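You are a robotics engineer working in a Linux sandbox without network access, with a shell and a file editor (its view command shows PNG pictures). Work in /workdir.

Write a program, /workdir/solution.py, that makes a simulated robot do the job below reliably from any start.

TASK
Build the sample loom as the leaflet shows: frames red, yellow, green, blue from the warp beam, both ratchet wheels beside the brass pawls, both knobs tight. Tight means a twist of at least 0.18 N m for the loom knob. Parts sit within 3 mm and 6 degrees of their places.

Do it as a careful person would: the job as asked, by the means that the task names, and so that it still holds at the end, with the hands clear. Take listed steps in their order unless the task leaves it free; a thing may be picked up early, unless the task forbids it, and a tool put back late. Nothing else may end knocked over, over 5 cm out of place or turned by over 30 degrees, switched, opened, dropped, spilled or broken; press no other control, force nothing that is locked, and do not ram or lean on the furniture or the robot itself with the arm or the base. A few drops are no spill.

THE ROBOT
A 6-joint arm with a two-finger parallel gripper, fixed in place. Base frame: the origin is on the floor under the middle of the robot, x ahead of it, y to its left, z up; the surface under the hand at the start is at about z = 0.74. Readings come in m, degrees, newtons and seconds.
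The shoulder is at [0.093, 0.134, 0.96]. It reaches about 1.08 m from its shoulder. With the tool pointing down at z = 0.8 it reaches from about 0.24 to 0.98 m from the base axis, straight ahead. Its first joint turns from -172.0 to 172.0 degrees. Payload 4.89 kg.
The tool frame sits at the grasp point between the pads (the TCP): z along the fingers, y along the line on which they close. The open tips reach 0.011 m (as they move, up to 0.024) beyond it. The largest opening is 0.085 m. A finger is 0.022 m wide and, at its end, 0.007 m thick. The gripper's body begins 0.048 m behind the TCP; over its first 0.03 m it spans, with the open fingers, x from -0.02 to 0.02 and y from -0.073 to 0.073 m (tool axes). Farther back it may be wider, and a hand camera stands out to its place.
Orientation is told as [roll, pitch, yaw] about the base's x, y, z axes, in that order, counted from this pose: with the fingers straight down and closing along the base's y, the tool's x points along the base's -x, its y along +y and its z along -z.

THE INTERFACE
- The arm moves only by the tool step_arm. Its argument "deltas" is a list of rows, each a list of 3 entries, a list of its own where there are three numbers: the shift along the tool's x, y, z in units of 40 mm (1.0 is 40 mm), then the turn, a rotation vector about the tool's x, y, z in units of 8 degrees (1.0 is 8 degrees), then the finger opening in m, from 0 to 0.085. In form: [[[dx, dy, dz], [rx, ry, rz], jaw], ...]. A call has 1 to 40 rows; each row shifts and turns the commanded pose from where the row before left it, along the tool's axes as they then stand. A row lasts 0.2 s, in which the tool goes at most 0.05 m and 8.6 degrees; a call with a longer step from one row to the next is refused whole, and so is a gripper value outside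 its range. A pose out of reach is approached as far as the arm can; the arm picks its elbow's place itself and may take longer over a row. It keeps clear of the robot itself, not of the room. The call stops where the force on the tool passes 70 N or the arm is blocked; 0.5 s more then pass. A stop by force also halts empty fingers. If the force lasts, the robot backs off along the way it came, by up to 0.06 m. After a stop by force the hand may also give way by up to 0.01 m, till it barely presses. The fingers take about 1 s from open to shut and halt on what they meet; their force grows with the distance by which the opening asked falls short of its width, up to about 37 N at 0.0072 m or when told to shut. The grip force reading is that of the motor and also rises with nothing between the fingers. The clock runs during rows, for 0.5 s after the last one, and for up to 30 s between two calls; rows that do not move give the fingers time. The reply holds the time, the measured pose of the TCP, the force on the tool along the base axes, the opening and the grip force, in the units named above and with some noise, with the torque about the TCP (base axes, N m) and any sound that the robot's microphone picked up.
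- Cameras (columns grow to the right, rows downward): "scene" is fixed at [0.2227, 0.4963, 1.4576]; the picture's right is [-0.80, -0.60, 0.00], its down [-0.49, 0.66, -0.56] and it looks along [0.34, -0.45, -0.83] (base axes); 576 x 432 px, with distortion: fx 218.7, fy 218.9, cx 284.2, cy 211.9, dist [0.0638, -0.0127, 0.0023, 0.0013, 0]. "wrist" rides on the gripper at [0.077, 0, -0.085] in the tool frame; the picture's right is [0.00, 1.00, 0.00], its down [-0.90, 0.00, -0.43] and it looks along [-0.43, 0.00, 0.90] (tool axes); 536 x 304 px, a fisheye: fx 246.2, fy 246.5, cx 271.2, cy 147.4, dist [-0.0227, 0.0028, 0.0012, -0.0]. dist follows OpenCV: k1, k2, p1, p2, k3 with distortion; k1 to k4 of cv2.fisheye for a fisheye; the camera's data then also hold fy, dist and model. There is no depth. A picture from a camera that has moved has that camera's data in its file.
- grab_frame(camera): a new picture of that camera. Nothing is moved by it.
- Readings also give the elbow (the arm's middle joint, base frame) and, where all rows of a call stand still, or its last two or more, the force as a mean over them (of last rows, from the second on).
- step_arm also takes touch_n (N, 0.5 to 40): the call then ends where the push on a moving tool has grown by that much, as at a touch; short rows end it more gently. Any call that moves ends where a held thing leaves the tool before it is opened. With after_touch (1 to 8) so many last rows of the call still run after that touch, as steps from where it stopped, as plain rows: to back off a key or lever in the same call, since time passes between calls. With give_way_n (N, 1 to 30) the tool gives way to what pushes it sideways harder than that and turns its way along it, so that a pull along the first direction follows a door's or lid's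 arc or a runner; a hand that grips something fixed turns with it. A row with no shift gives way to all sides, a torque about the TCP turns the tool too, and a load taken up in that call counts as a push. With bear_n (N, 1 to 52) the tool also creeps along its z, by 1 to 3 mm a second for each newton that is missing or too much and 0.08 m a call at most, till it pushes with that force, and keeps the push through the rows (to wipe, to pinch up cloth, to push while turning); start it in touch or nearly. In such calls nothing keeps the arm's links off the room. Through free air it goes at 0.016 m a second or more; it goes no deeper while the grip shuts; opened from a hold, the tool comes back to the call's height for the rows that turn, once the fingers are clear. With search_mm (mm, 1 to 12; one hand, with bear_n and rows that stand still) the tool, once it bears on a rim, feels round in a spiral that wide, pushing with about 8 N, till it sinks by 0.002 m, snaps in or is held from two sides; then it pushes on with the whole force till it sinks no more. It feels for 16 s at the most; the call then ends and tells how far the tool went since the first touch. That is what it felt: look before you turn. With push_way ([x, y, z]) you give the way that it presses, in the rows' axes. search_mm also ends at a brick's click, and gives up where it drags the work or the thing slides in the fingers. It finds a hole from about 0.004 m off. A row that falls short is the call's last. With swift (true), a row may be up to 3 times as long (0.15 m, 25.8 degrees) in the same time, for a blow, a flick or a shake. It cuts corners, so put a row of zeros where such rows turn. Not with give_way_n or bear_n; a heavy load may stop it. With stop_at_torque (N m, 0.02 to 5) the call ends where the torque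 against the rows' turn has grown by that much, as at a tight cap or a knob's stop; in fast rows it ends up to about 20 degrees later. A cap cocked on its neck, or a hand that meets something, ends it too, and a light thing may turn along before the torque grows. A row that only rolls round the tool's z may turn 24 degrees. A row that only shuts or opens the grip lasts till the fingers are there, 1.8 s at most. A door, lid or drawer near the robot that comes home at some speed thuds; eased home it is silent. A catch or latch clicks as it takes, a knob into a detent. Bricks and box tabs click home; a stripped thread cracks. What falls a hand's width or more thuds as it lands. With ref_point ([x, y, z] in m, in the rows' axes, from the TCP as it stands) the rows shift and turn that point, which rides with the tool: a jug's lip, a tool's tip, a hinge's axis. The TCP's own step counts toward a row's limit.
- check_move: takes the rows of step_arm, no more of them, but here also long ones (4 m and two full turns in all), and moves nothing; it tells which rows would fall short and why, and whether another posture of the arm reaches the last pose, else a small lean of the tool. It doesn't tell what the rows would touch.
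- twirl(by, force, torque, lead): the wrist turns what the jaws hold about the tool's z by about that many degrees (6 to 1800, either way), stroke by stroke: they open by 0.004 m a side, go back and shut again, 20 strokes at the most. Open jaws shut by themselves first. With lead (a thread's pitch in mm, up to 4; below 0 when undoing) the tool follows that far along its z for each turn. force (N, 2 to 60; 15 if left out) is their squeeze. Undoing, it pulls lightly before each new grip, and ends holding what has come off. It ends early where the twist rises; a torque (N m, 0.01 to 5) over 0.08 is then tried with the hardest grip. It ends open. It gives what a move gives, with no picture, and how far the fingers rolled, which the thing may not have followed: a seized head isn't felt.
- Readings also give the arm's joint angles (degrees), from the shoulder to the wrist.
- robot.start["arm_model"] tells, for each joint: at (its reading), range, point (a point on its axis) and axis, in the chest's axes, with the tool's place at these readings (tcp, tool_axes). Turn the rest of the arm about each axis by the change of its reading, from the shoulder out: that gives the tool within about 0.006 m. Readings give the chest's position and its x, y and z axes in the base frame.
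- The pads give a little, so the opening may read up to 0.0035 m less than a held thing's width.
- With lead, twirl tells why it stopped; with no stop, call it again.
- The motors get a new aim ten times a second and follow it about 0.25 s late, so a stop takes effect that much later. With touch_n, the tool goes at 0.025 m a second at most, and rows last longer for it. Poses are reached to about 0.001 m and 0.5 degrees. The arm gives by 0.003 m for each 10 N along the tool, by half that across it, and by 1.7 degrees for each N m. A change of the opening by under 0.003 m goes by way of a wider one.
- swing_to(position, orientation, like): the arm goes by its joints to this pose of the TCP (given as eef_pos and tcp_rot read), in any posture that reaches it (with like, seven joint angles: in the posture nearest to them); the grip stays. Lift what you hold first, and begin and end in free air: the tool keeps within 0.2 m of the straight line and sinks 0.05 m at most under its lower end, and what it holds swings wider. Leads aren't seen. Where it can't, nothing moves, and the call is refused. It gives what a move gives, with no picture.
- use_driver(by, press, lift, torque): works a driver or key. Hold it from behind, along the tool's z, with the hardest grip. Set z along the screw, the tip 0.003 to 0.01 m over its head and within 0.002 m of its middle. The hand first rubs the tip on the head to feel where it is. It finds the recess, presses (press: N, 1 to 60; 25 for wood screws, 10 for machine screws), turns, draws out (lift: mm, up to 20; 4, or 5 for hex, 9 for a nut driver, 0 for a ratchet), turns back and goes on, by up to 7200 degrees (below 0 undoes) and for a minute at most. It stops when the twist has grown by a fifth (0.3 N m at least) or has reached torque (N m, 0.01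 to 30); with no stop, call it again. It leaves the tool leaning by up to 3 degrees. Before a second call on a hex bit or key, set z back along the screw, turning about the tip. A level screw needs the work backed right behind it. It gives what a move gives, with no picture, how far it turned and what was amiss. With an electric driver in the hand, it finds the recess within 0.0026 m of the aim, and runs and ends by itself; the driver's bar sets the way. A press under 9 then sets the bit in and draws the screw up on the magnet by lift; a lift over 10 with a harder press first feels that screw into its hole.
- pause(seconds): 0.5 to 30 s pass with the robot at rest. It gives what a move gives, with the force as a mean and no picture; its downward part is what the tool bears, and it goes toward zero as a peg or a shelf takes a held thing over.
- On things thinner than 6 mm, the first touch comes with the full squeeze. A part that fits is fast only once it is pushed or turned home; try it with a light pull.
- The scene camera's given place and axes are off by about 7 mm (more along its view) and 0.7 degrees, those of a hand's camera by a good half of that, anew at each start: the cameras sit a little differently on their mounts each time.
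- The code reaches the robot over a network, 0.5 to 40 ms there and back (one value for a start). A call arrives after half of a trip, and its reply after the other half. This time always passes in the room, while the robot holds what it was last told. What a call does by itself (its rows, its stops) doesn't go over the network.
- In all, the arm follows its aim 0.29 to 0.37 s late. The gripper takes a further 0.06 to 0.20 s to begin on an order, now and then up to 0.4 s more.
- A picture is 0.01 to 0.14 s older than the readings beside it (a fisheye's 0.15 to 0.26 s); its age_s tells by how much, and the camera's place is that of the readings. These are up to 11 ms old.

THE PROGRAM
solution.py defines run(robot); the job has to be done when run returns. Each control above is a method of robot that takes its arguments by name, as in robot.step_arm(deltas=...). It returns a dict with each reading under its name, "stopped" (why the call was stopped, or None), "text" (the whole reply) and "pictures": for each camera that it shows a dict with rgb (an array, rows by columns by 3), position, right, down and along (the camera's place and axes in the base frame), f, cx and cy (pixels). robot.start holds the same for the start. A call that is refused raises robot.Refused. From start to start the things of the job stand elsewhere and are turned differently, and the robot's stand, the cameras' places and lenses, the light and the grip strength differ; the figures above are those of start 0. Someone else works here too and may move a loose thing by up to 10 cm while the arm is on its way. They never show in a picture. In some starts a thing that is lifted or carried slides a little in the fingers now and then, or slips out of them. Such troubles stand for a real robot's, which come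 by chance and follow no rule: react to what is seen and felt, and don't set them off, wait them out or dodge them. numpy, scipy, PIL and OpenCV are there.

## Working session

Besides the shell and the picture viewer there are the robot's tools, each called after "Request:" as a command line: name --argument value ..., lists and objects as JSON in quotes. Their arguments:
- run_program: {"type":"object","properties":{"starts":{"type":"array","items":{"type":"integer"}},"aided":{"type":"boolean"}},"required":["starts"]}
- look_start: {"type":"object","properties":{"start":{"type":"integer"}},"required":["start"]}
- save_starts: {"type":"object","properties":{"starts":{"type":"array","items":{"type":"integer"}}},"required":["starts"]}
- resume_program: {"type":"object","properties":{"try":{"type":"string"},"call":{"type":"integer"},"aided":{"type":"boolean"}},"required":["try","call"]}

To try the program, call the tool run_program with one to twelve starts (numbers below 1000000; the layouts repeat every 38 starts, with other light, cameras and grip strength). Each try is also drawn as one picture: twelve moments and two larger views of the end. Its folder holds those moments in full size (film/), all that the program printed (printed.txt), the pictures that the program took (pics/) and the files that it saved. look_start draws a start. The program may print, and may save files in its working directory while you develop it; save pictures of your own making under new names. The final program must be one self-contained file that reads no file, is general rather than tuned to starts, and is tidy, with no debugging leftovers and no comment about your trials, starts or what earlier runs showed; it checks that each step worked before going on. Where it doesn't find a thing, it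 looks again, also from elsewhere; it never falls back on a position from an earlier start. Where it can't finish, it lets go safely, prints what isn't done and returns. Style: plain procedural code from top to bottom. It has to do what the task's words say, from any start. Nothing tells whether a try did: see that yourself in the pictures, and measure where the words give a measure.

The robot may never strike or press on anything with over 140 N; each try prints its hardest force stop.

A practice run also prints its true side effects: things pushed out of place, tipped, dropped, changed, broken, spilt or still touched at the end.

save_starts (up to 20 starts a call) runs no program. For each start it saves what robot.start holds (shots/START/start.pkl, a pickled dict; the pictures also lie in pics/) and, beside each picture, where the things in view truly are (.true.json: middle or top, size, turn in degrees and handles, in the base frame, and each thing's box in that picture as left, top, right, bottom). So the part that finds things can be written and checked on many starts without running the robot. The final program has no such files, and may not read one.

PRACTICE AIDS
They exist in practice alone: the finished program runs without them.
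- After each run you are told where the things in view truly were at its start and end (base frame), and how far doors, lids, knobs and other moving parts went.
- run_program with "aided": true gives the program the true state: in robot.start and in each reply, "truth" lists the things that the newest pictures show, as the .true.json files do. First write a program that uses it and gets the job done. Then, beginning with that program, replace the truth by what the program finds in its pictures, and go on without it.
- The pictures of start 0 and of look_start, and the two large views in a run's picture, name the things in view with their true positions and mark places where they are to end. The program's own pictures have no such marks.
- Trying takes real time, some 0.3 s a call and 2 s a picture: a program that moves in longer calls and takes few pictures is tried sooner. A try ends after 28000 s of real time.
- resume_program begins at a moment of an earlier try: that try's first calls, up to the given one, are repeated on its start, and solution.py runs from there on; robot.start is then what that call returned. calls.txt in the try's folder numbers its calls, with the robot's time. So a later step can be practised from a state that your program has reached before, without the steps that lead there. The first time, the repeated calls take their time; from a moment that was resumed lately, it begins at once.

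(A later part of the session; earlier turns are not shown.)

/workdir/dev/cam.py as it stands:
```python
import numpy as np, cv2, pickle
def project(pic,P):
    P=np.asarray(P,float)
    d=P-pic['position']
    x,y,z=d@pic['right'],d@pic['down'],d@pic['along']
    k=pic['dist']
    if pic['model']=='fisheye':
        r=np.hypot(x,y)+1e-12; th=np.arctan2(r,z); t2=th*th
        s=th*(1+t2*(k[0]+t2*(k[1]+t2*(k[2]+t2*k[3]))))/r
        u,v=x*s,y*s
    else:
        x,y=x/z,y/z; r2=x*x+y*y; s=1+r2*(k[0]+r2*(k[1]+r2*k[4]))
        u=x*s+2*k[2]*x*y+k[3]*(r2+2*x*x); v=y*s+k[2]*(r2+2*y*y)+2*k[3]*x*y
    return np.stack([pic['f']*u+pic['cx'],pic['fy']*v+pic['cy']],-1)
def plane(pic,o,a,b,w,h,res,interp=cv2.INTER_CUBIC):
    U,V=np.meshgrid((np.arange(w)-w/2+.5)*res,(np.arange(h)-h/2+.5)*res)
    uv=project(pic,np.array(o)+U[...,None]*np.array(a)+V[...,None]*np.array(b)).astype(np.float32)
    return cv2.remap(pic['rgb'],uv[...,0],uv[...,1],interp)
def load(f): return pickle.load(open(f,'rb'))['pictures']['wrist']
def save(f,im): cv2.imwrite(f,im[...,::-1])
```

View /tmp/m0.png

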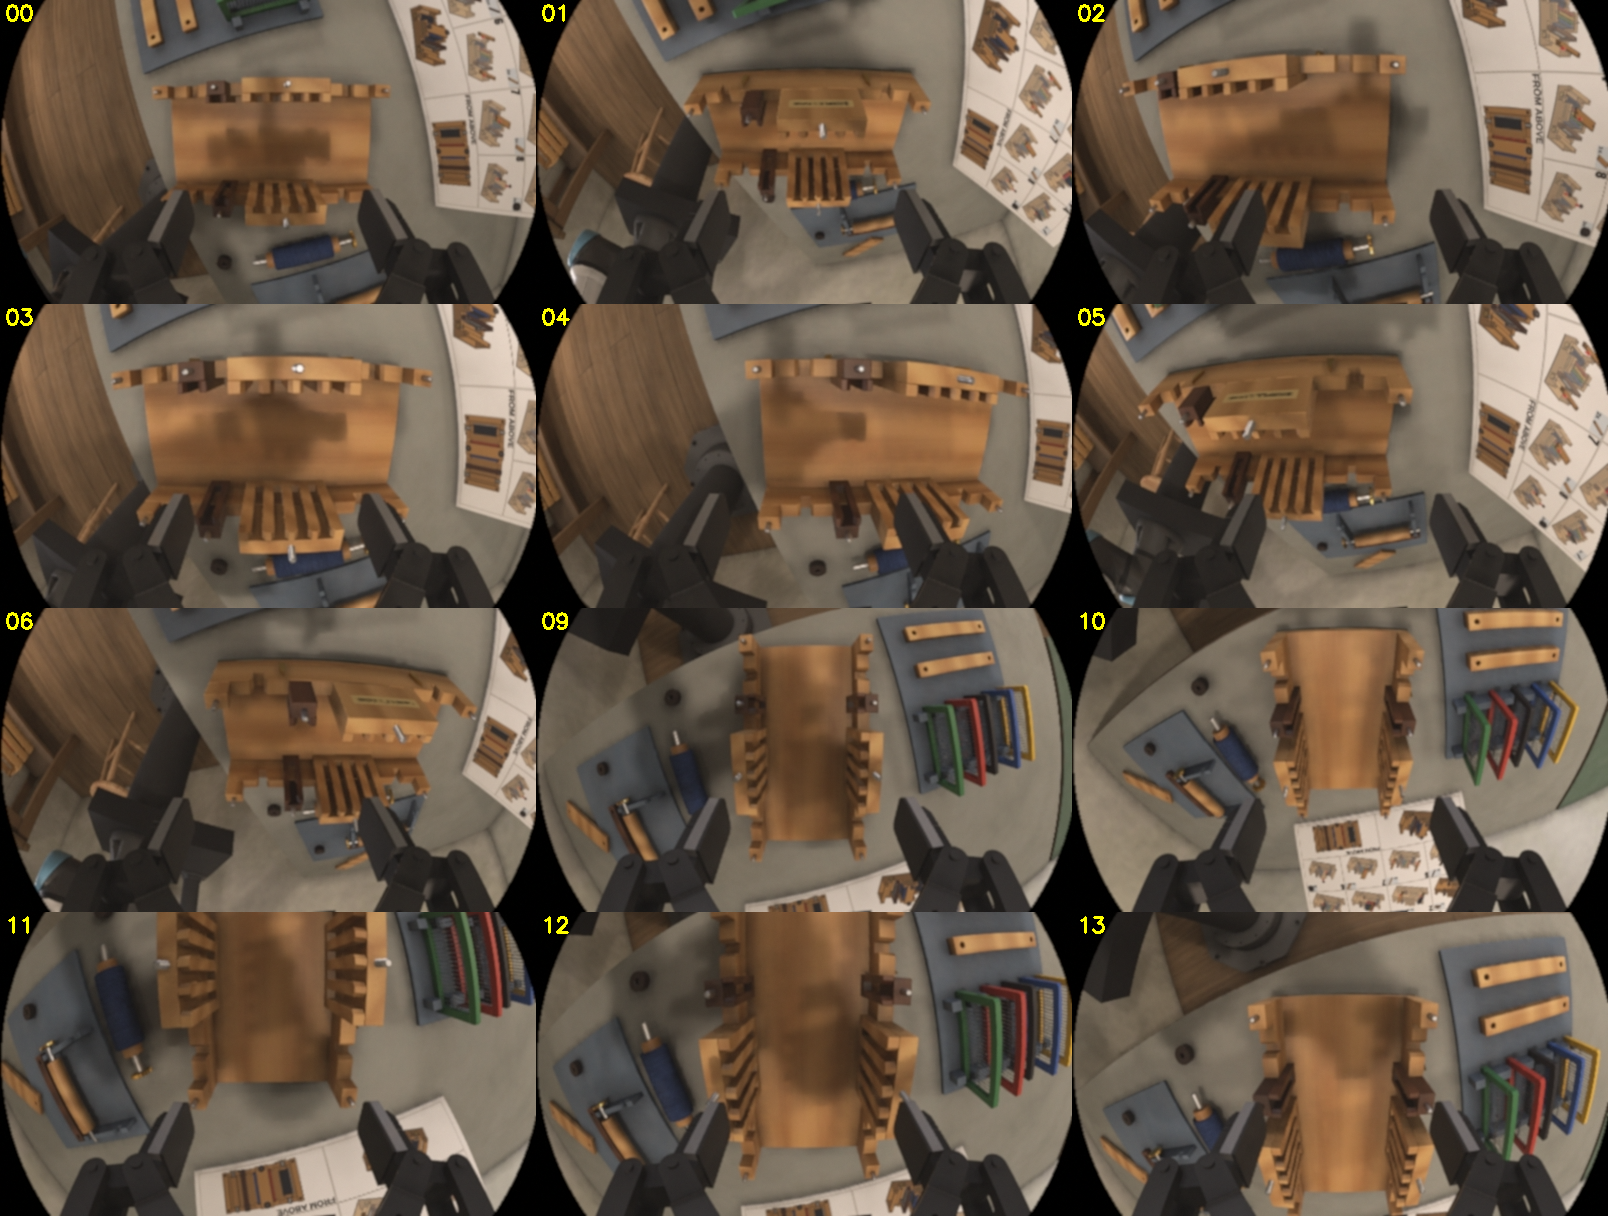

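View /tmp/m1.png

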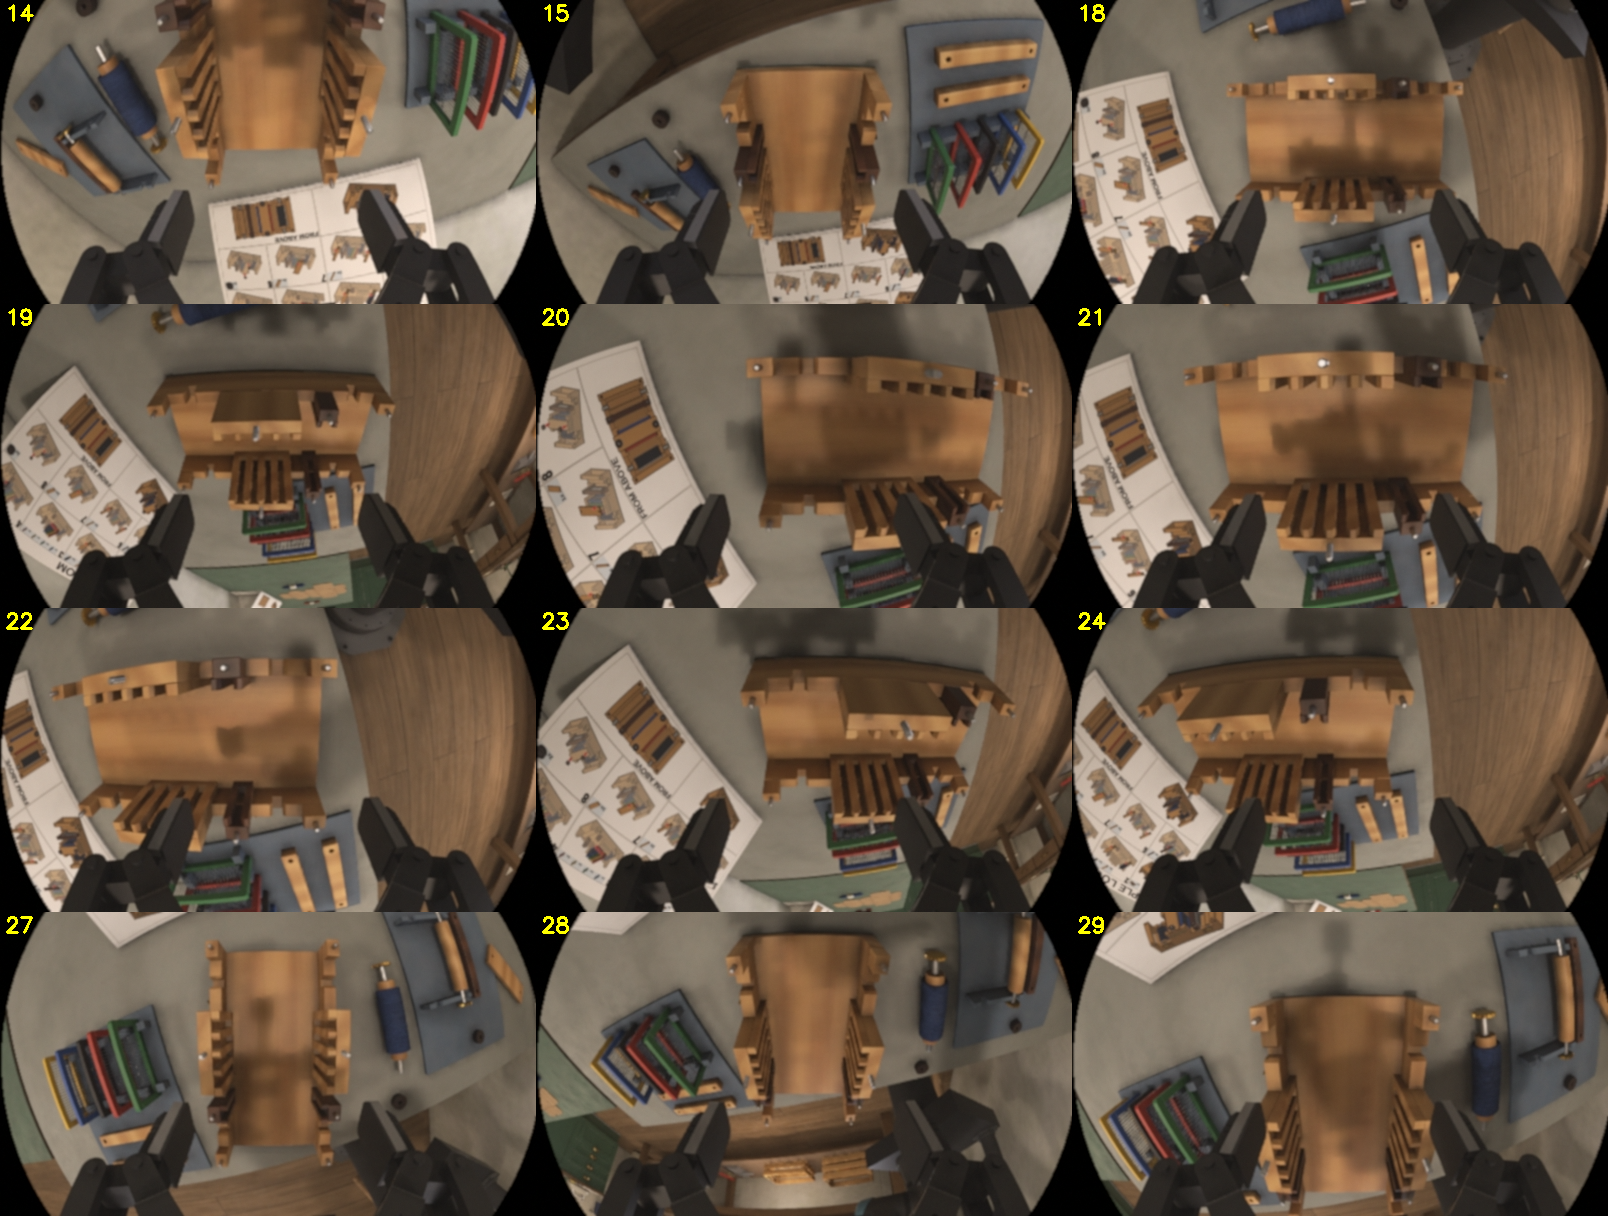

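```bash
cd /workdir; python3 -c "
import sys,glob;sys.path.insert(0,'dev')
from cam import *
fs=sorted(glob.glob('runs/005_start17/p*.pkl'))
ims=[]
for f in fs:
    im=load(f)['rgb'].copy(); cv2.putText(im,f.split('/')[-1][:-4],(5,20),0,0.6,(255,255,0),1); ims.append(im)
print(len(ims))
for j in range(0,len(ims),12):
    g=ims[j:j+12]; g+= [g[0]*0]*(12-len(g))
    save(f'/tmp/p{j//12}.png',np.vstack([np.hstack(g[i:i+3]) for i in range(0,12,3)]))
"
```

```text
32
```

View /tmp/p0.png

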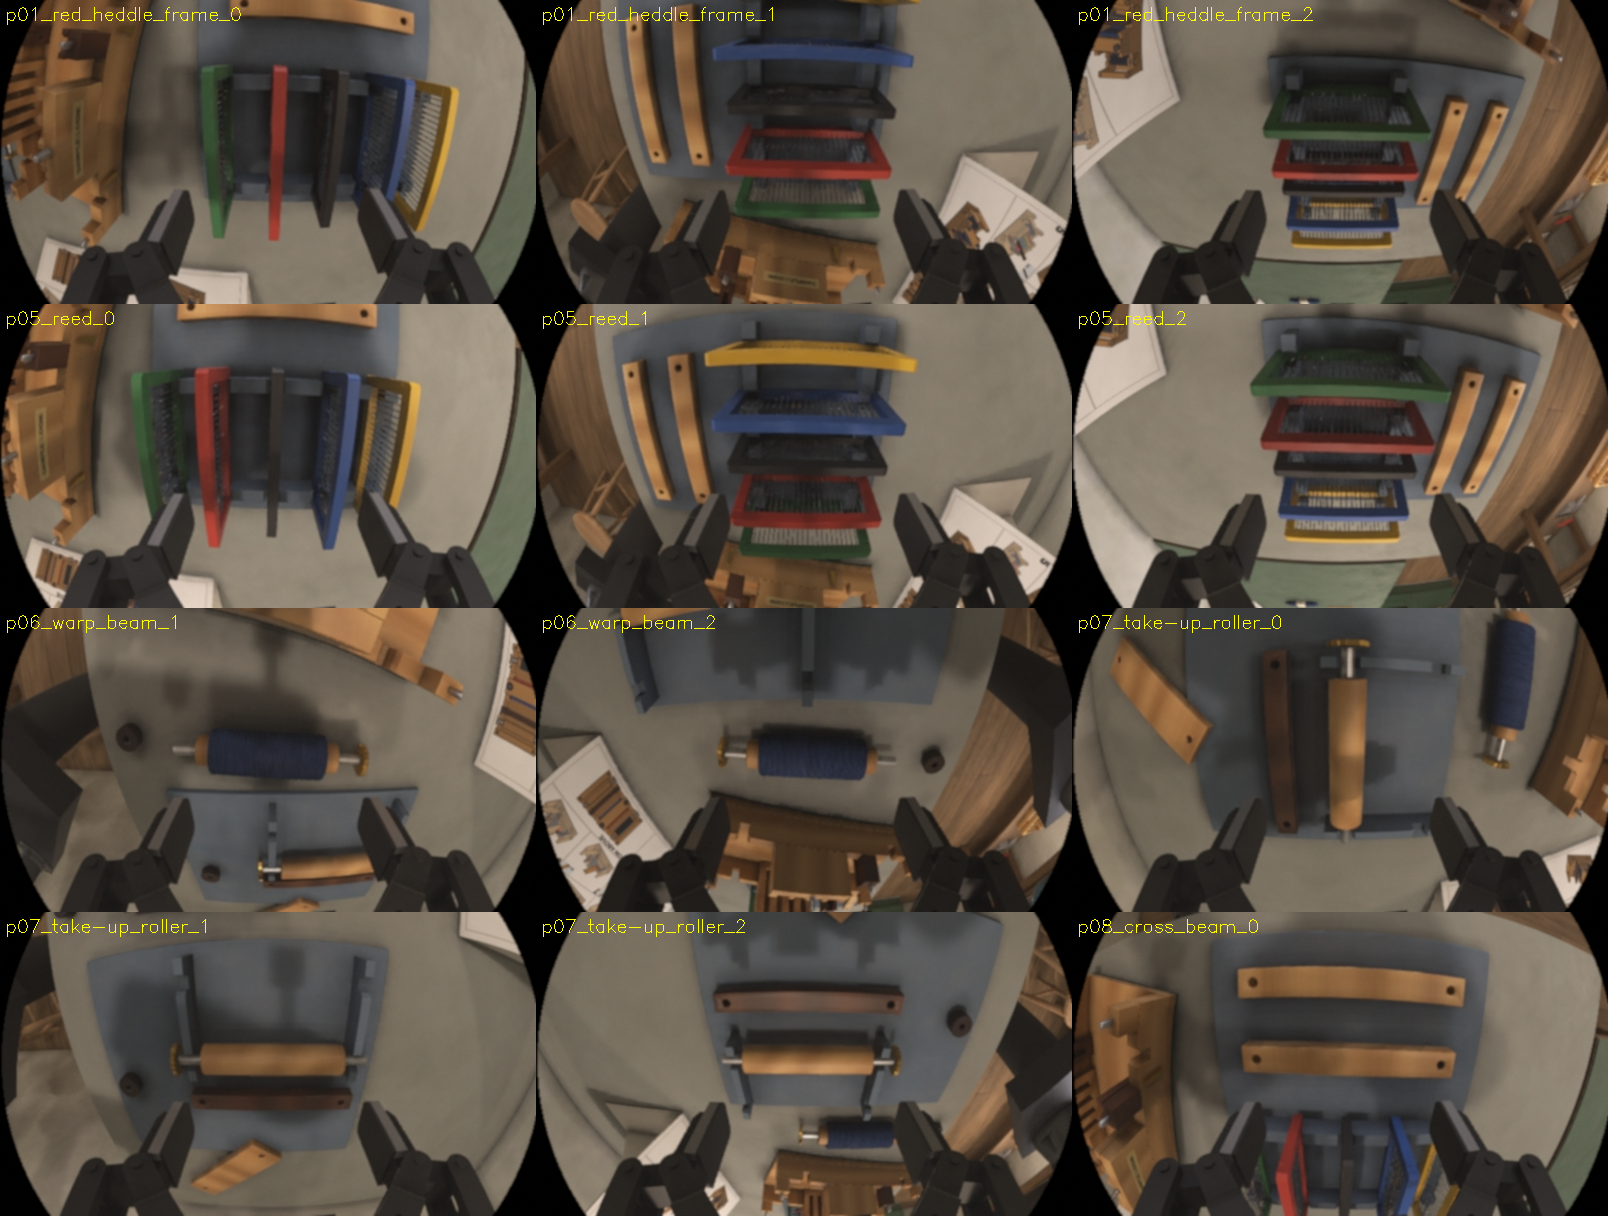

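View /tmp/p1.png

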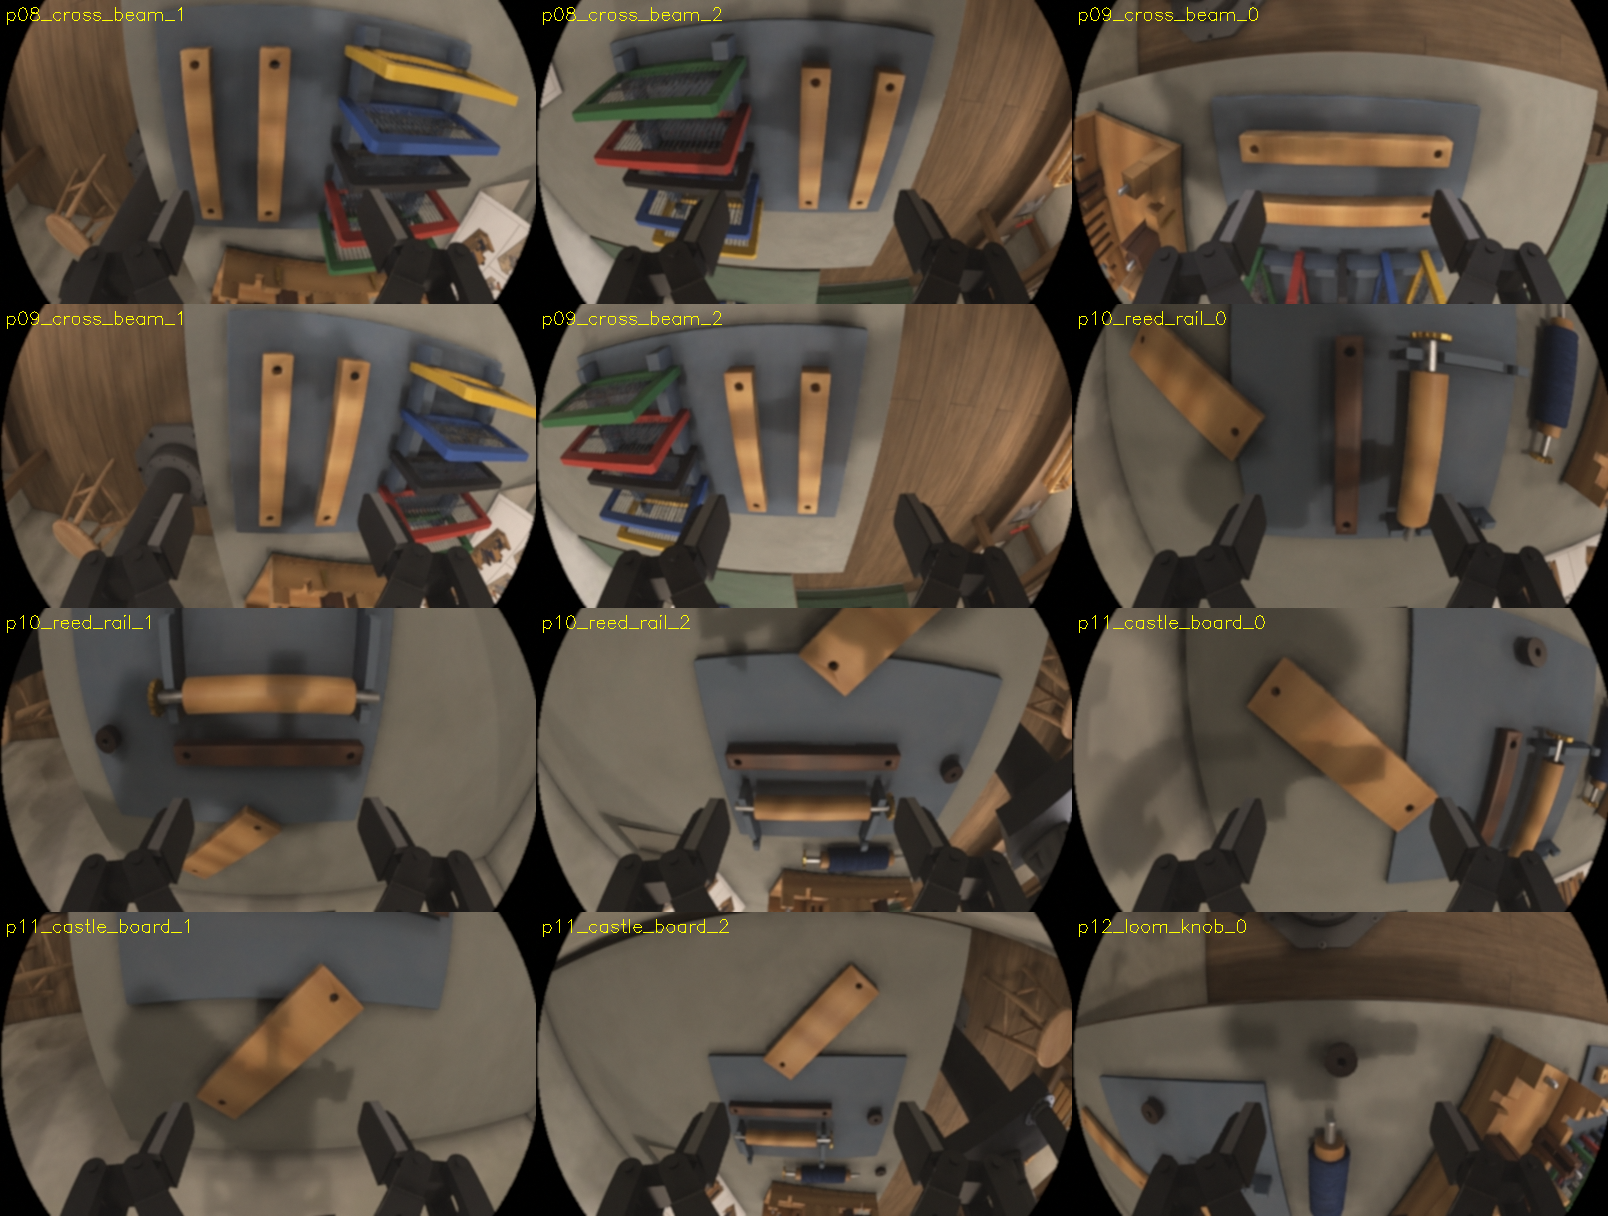

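```bash
cd /workdir; cat >> dev/cam.py <<'E'
from scipy.spatial.transform import Rotation as Rot
def rays(pic,uv):
    uv=np.asarray(uv,float)
    x=(uv[...,0]-pic['cx'])/pic['f'];y=(uv[...,1]-pic['cy'])/pic['fy']
    rd=np.hypot(x,y)+1e-12;k=pic['dist'];th=rd.copy()
    for _ in range(6):
        t2=th*th; th=rd/(1+t2*(k[0]+t2*(k[1]+t2*(k[2]+t2*k[3]))))
    return np.stack([np.sin(th)*x/rd,np.sin(th)*y/rd,np.cos(th)],-1)
def axes(pic): return np.stack([pic['right'],pic['down'],pic['along']],1)
def corr(pic,h):
    C=axes(pic); u,_,vt=np.linalg.svd(C);C=u@vt
    q=dict(pic); q['position']=pic['position']+C@h[:3]; C=C@Rot.from_rotvec(h[3:6]).as_matrix()
    q['right'],q['down'],q['along']=C.T
    return q
E
cat > dev/ba.py <<'E'
import sys,glob;sys.path.insert(0,'dev')
from cam import *
from scipy.optimize import least_squares
fs=sorted(glob.glob('runs/005_start17/*.pkl')); P=[load(f) for f in fs]
sift=cv2.SIFT_create(contrastThreshold=0.015)
F=[]
for p in P:
    g=cv2.cvtColor(p['rgb'],cv2.COLOR_RGB2GRAY); m=np.full(g.shape,255,np.uint8); m[185:,:200]=0;m[185:,350:]=0
    k,d=sift.detectAndCompute(g,m); F.append((rays(p,[a.pt for a in k]),d))
M=[];bf=cv2.BFMatcher()
def epi(a,b,ra,rb):
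    A=ra@axes(a).T;B=rb@axes(b).T;t=b['position']-a['position'];t/=np.linalg.norm(t)
    n1=np.cross(t,A);n2=np.cross(t,B)
    return (n1*B).sum(1)/np.sqrt((n1**2).sum(1)+(n2**2).sum(1))*246
for i in range(len(P)):
    for j in range(i):
        if np.linalg.norm(P[i]['position']-P[j]['position'])>0.3: continue
        m=[x[0] for x in bf.knnMatch(F[i][1],F[j][1],2) if x[0].distance<0.65*x[1].distance]
        if len(m)<5: continue
        ra=F[i][0][[x.queryIdx for x in m]];rb=F[j][0][[x.trainIdx for x in m]]
        ok=abs(epi(P[i],P[j],ra,rb))<10
        if ok.sum()>4: M.append((i,j,ra[ok],rb[ok]))
print(len(M),sum(len(m[2]) for m in M))
def res(h):
    Q=[corr(p,h) for p in P]
    return np.concatenate([epi(Q[i],Q[j],a,b) for i,j,a,b in M])
h=np.zeros(6)
print(np.median(abs(res(h))))
for fs_ in (2,0.4):
    h=least_squares(res,h,loss='cauchy',f_scale=fs_,x_scale=0.001).x
print(h[:3]*1000,np.degrees(h[3:]),np.median(abs(res(h))))
np.save('dev/h17.npy',h)
d=pickle.load(open(fs[0],'rb'));print({k:v for k,v in d.items() if k not in('truth','pictures','text')});print({k:v for k,v in P[0].items() if k!='rgb'})
E
python3 dev/ba.py
```

```text
297 5973
0.3347508530398163
[-3.04835651 -0.02610243  2.09180974] [0.14636679 0.31296297 0.04000026] 0.2085167719689882
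{'stopped': None, 'time': 8.0, 'eef_pos': [0.5463, -0.2197, 1.01], 'tcp_rot': [0.1, 15.3, -153.0], 'contact_force': [0.1, -0.1, 0.4], 'mean force': [0.0, -0.05, -0.1], 'wrist_torque': [-0.01, -0.02, 0.03], 'finger_gap': 0.0853, 'grasp_force': 0.1, 'joint angles': [-45.7, 2.1, 0.0, 110.4, 117.2, 75.4, 107.9], 'elbow': [0.077, -0.0024, 1.3869], 'chest position': [-0.0, -0.0001, 0.96], 'chest axes': [[1.0, 0.0, 0.0], [0.0, 1.0, 0.0], [0.0, 0.0, 1.0]], 'taken': ''}
{'position': array([ 0.5926, -0.1962,  1.1109]), 'right': array([ 4.543e-01, -8.908e-01,  6.000e-04]), 'down': array([-0.8769, -0.4472,  0.1762]), 'along': array([-0.1567, -0.0806, -0.9844]), 'f': 246.2, 'cx': 271.2, 'cy': 147.4, 'fy': 246.5, 'dist': array([-0.0227,  0.0028,  0.0012, -0.    ]), 'model': 'fisheye', 'age_s': 0.205}
```

```bash
cd /workdir; cat > dev/meas.py <<'E'
import sys,glob;sys.path.insert(0,'/workdir/dev')
from cam import *
H=np.load('/workdir/dev/h17.npy')
def L(n): return corr(load(glob.glob(f'/workdir/runs/005_start17/{n}*.pkl')[0]),H)
def Rz(d): return Rot.from_euler('z',d,degrees=True).as_matrix()
LO=(np.array([0.546,-0.22,0.74]),Rz(117))
def ortho(pic,fr,ax,val,r1,r2,s=5,gain=1.3,tick=10):
    """plane where axis ax = val (mm); horizontal = first remaining axis, vertical (up) = second"""
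    o,R=fr; a,b=[i for i in range(3) if i!=ax]
    c=np.zeros(3);c[ax]=val;c[a]=sum(r1)/2;c[b]=sum(r2)/2
    w,h=int((r1[1]-r1[0])*s),int((r2[1]-r2[0])*s)
    im=plane(pic,o+R@c/1000,R[:,a],-R[:,b],w,h,0.001/s)
    im=np.clip(im*gain,0,255).astype(np.uint8)
    for u in range(-300,300,tick):
        if r1[0]<u<r1[1]:
            x=int((u-r1[0])*s); cv2.putText(im,str(u),(x-12,12),0,0.36,(255,255,0),1)
            for v in range(-300,300,tick):
                y=int((r2[1]-v)*s)
                if 0<=y<h: im[y,max(0,x-1):x+2]=(0,255,255); im[max(0,y-1):y+2,x]=(0,255,255)
        if r2[0]<u<r2[1]: cv2.putText(im,str(u),(0,int((r2[1]-u)*s)+4),0,0.36,(255,255,0),1)
    return im
def tri(views,uvs,fr=LO):
    A=np.zeros((3,3));b=np.zeros(3)
    for p,uv in zip(views,uvs):
        d=axes(p)@rays(p,uv);M=np.eye(3)-np.outer(d,d);A+=M;b+=M@p['position']
    return fr[1].T@(np.linalg.solve(A,b)-fr[0])*1000
E
python3 -c "
import sys;sys.path.insert(0,'dev')
from meas import *
for n in ['loom01','loom19','loom03','loom21']: print(n,LO[1].T@(L(n)['position']-LO[0]))
save('/tmp/a.png',np.vstack([ortho(L('loom01'),LO,1,-80,(-165,165),(-5,145)),ortho(L('loom19'),LO,1,80,(-165,165),(-5,145),gain=2)]))
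"
```

```text
loom01 [ 0.00261595 -0.23199256  0.30809444]
loom19 [-0.00202842  0.23224654  0.30829573]
loom03 [ 0.00310735 -0.07363453  0.28092243]
loom21 [-0.0033737   0.07443371  0.2800316 ]
```

View /tmp/a.png

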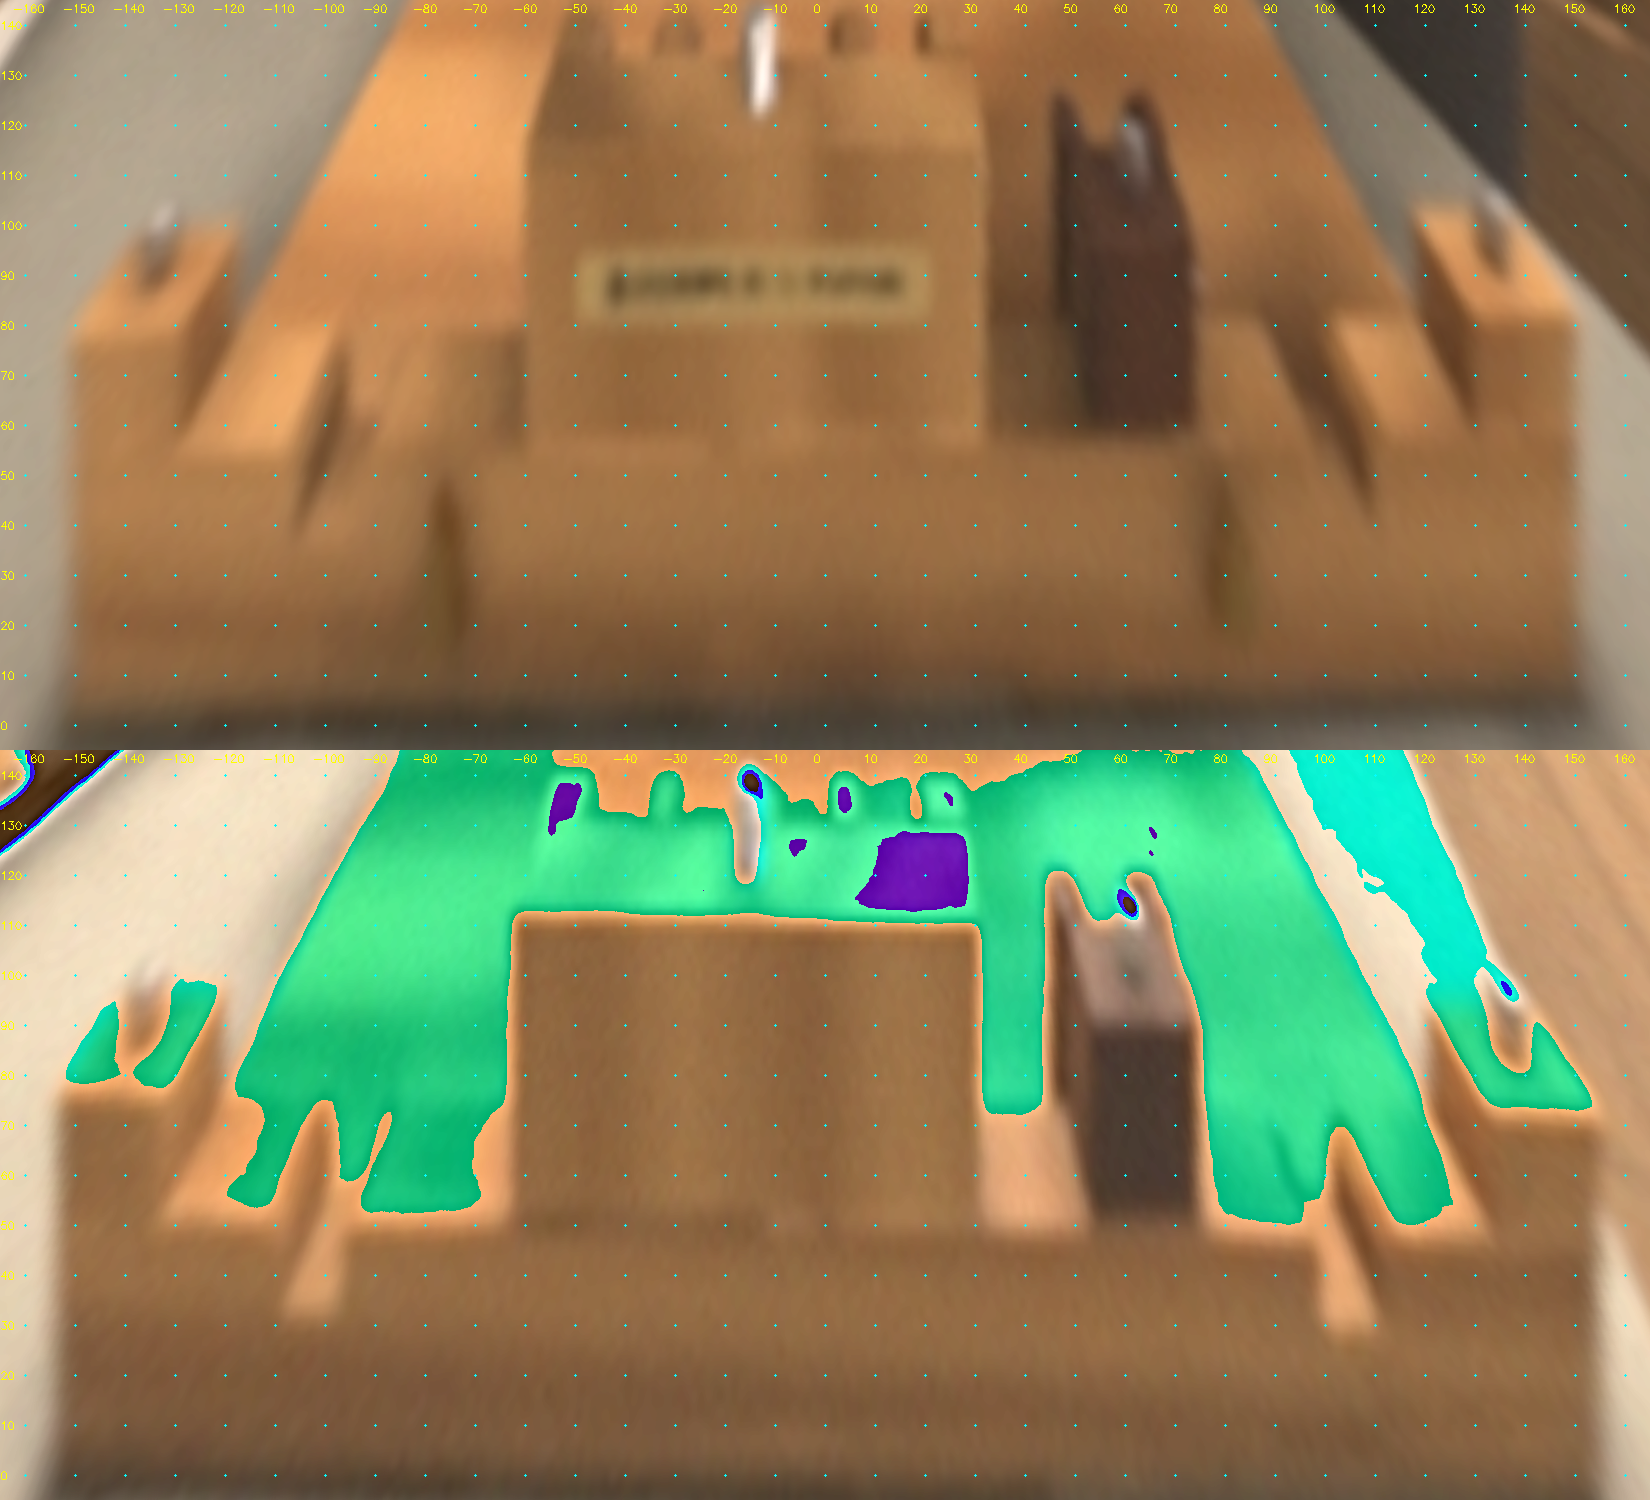

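```bash
cd /workdir; sed -i 's/im\*gain/im*float(gain)/' dev/meas.py; python3 -c "
import sys;sys.path.insert(0,'dev')
from meas import *
a=ortho(L('loom03'),LO,2,112,(-75,85),(-95,-45),s=10,tick=5)
b=ortho(L('loom21'),LO,2,112,(-75,85),(45,95),s=10,tick=5)
c=ortho(L('loom04'),LO,2,92,(0,160),(-95,-45),s=10,gain=1.8,tick=5)
save('/tmp/a.png',np.vstack([a,b,c]))
a=ortho(L('loom01'),LO,1,58,(-165,165),(-5,145),gain=1.7)
b=ortho(L('loom21'),LO,1,-56,(-165,165),(-5,145),gain=1.7)
save('/tmp/b.png',np.vstack([a,b]))
"
```

```text
(no output)
```

View /tmp/a.png

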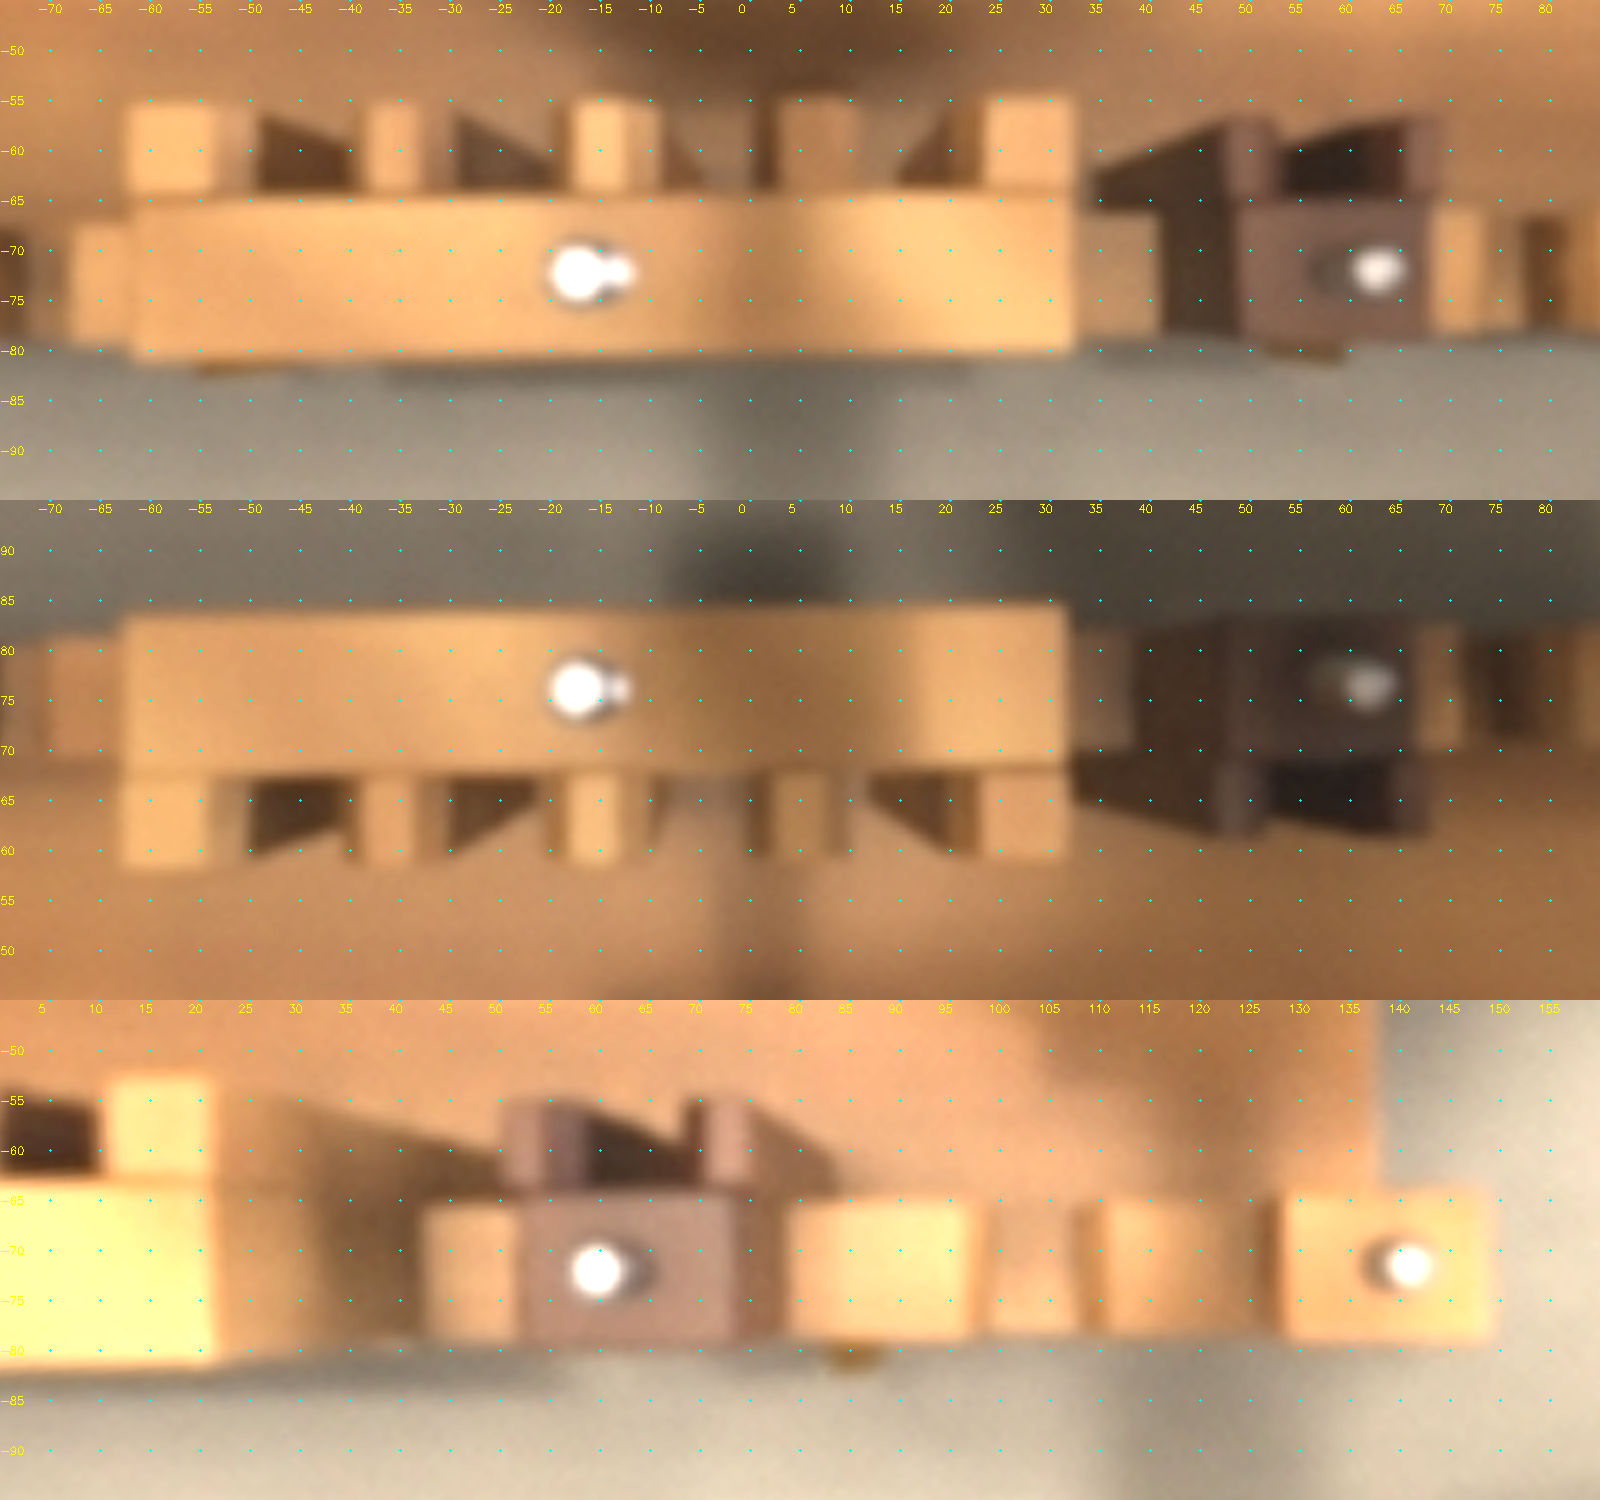

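```bash
cd /workdir; sed -i 's/^LO=.*/LO=(np.array([0.546,-0.22,0.74])+Rz(117)@[0,0.002,0],Rz(117.4))/' dev/meas.py; python3 -c "
import sys;sys.path.insert(0,'dev')
from meas import *
a=ortho(L('loom05'),LO,1,66,(-165,0),(0,120),gain=1.8)
b=ortho(L('loom06'),LO,1,66,(0,165),(0,120),gain=1.8)
c=ortho(L('loom05'),LO,1,57,(-75,90),(0,140),gain=1.8)
d=ortho(L('loom24'),LO,1,-57,(-75,90),(0,140),gain=1.8)
save('/tmp/b.png',np.vstack([np.hstack([a,b]),np.hstack([c,d])]))
"
```

```text
(no output)
```

View /tmp/b.png

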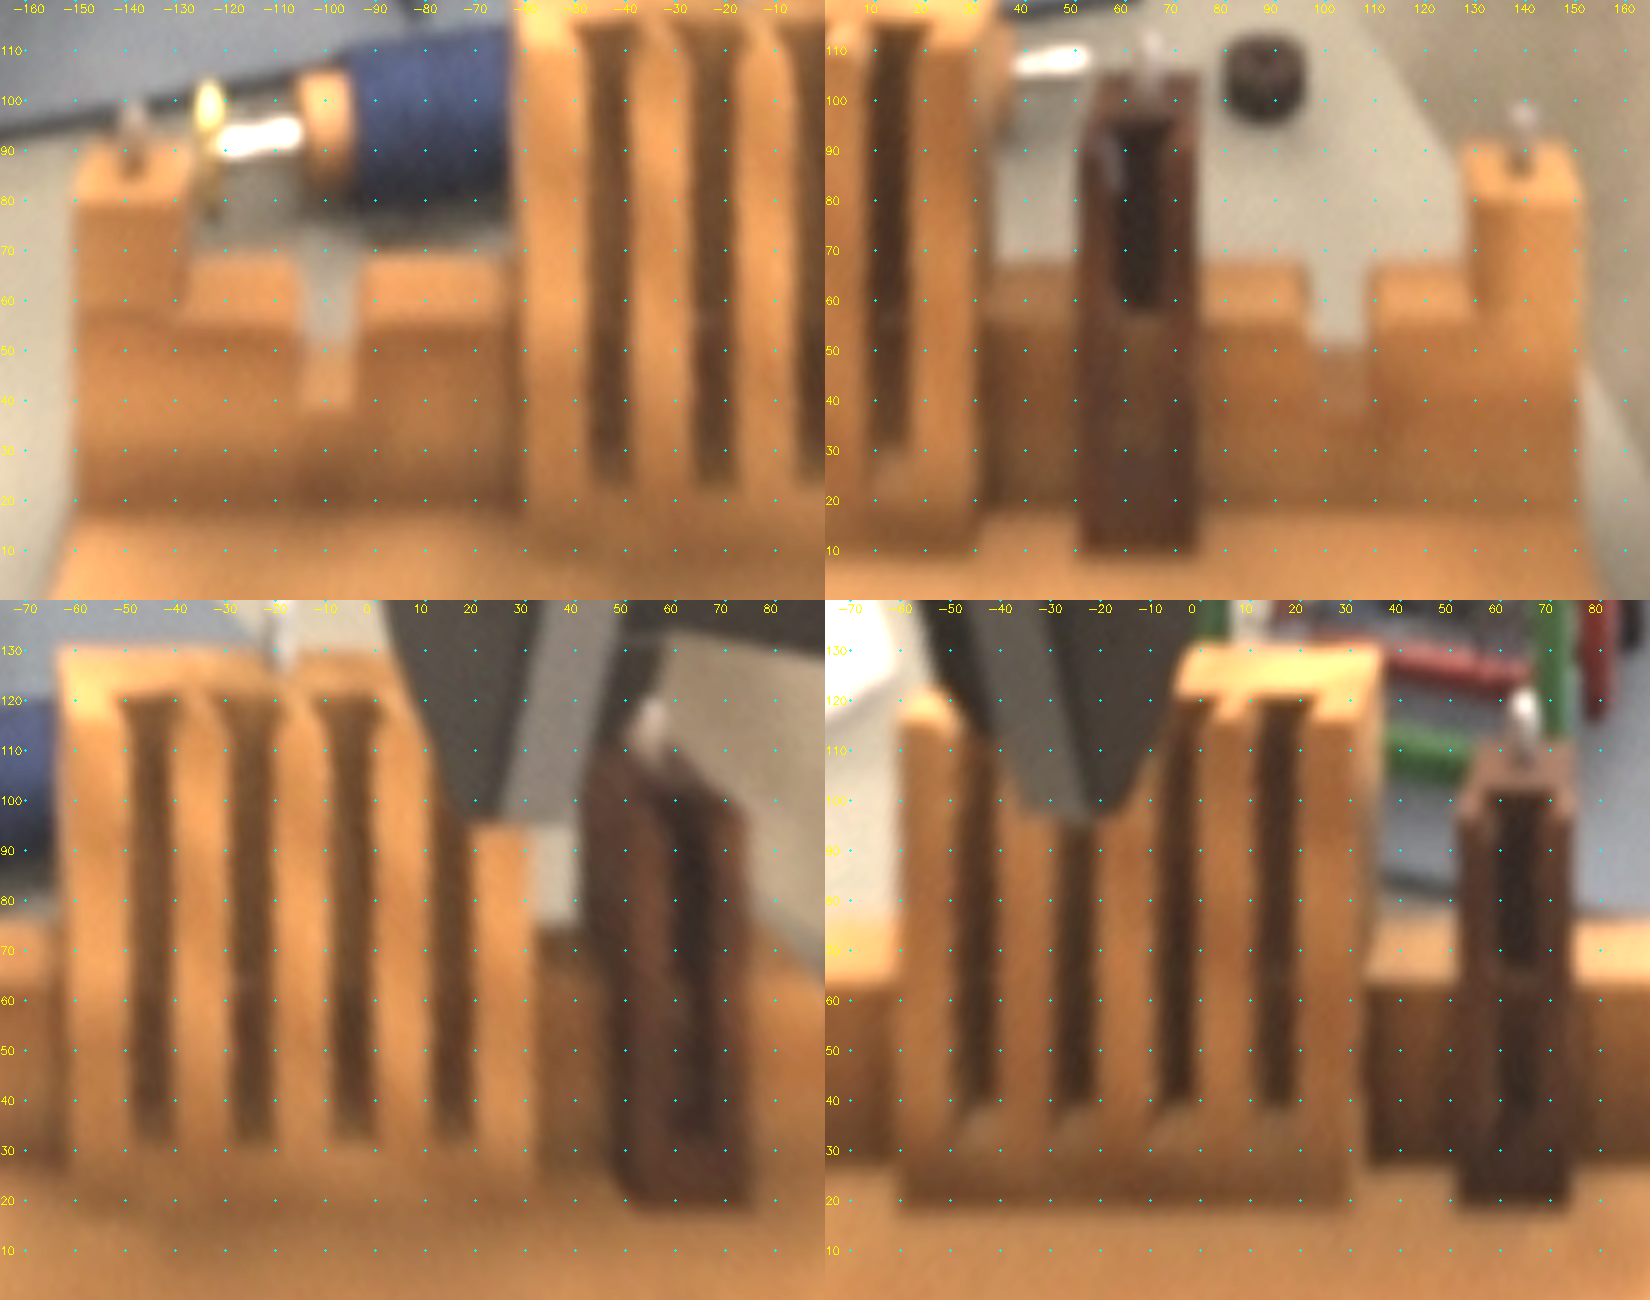

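```bash
cd /workdir; python3 -c "
import sys,glob;sys.path.insert(0,'dev')
from cam import *
ims=[]
for s in range(20):
    im=cv2.resize(load(f'shots/{s}/start.pkl')['rgb'],(402,228),interpolation=cv2.INTER_AREA); cv2.putText(im,str(s),(5,20),0,0.7,(255,255,0),2); ims.append(im)
save('/tmp/a.png',np.vstack([np.hstack(ims[i:i+4]) for i in range(0,20,4)]))
for s in range(0,20,3):
    p=load(f'shots/{s}/start.pkl');print(p['rgb'].shape,p['f'],p['cx'],p['cy'],p['dist'],p['age_s'])
"
```

```text
(304, 536, 3) 246.2 271.2 147.4 [-0.0227  0.0028  0.0012 -0.    ] 0.203
(304, 536, 3) 246.2 271.2 147.4 [-0.0227  0.0028  0.0012 -0.    ] 0.225
(304, 536, 3) 246.2 271.2 147.4 [-0.0227  0.0028  0.0012 -0.    ] 0.203
(304, 536, 3) 246.2 271.2 147.4 [-0.0227  0.0028  0.0012 -0.    ] 0.248
(304, 536, 3) 246.2 271.2 147.4 [-0.0227  0.0028  0.0012 -0.    ] 0.257
(304, 536, 3) 246.2 271.2 147.4 [-0.0227  0.0028  0.0012 -0.    ] 0.211
(304, 536, 3) 246.2 271.2 147.4 [-0.0227  0.0028  0.0012 -0.    ] 0.174
```

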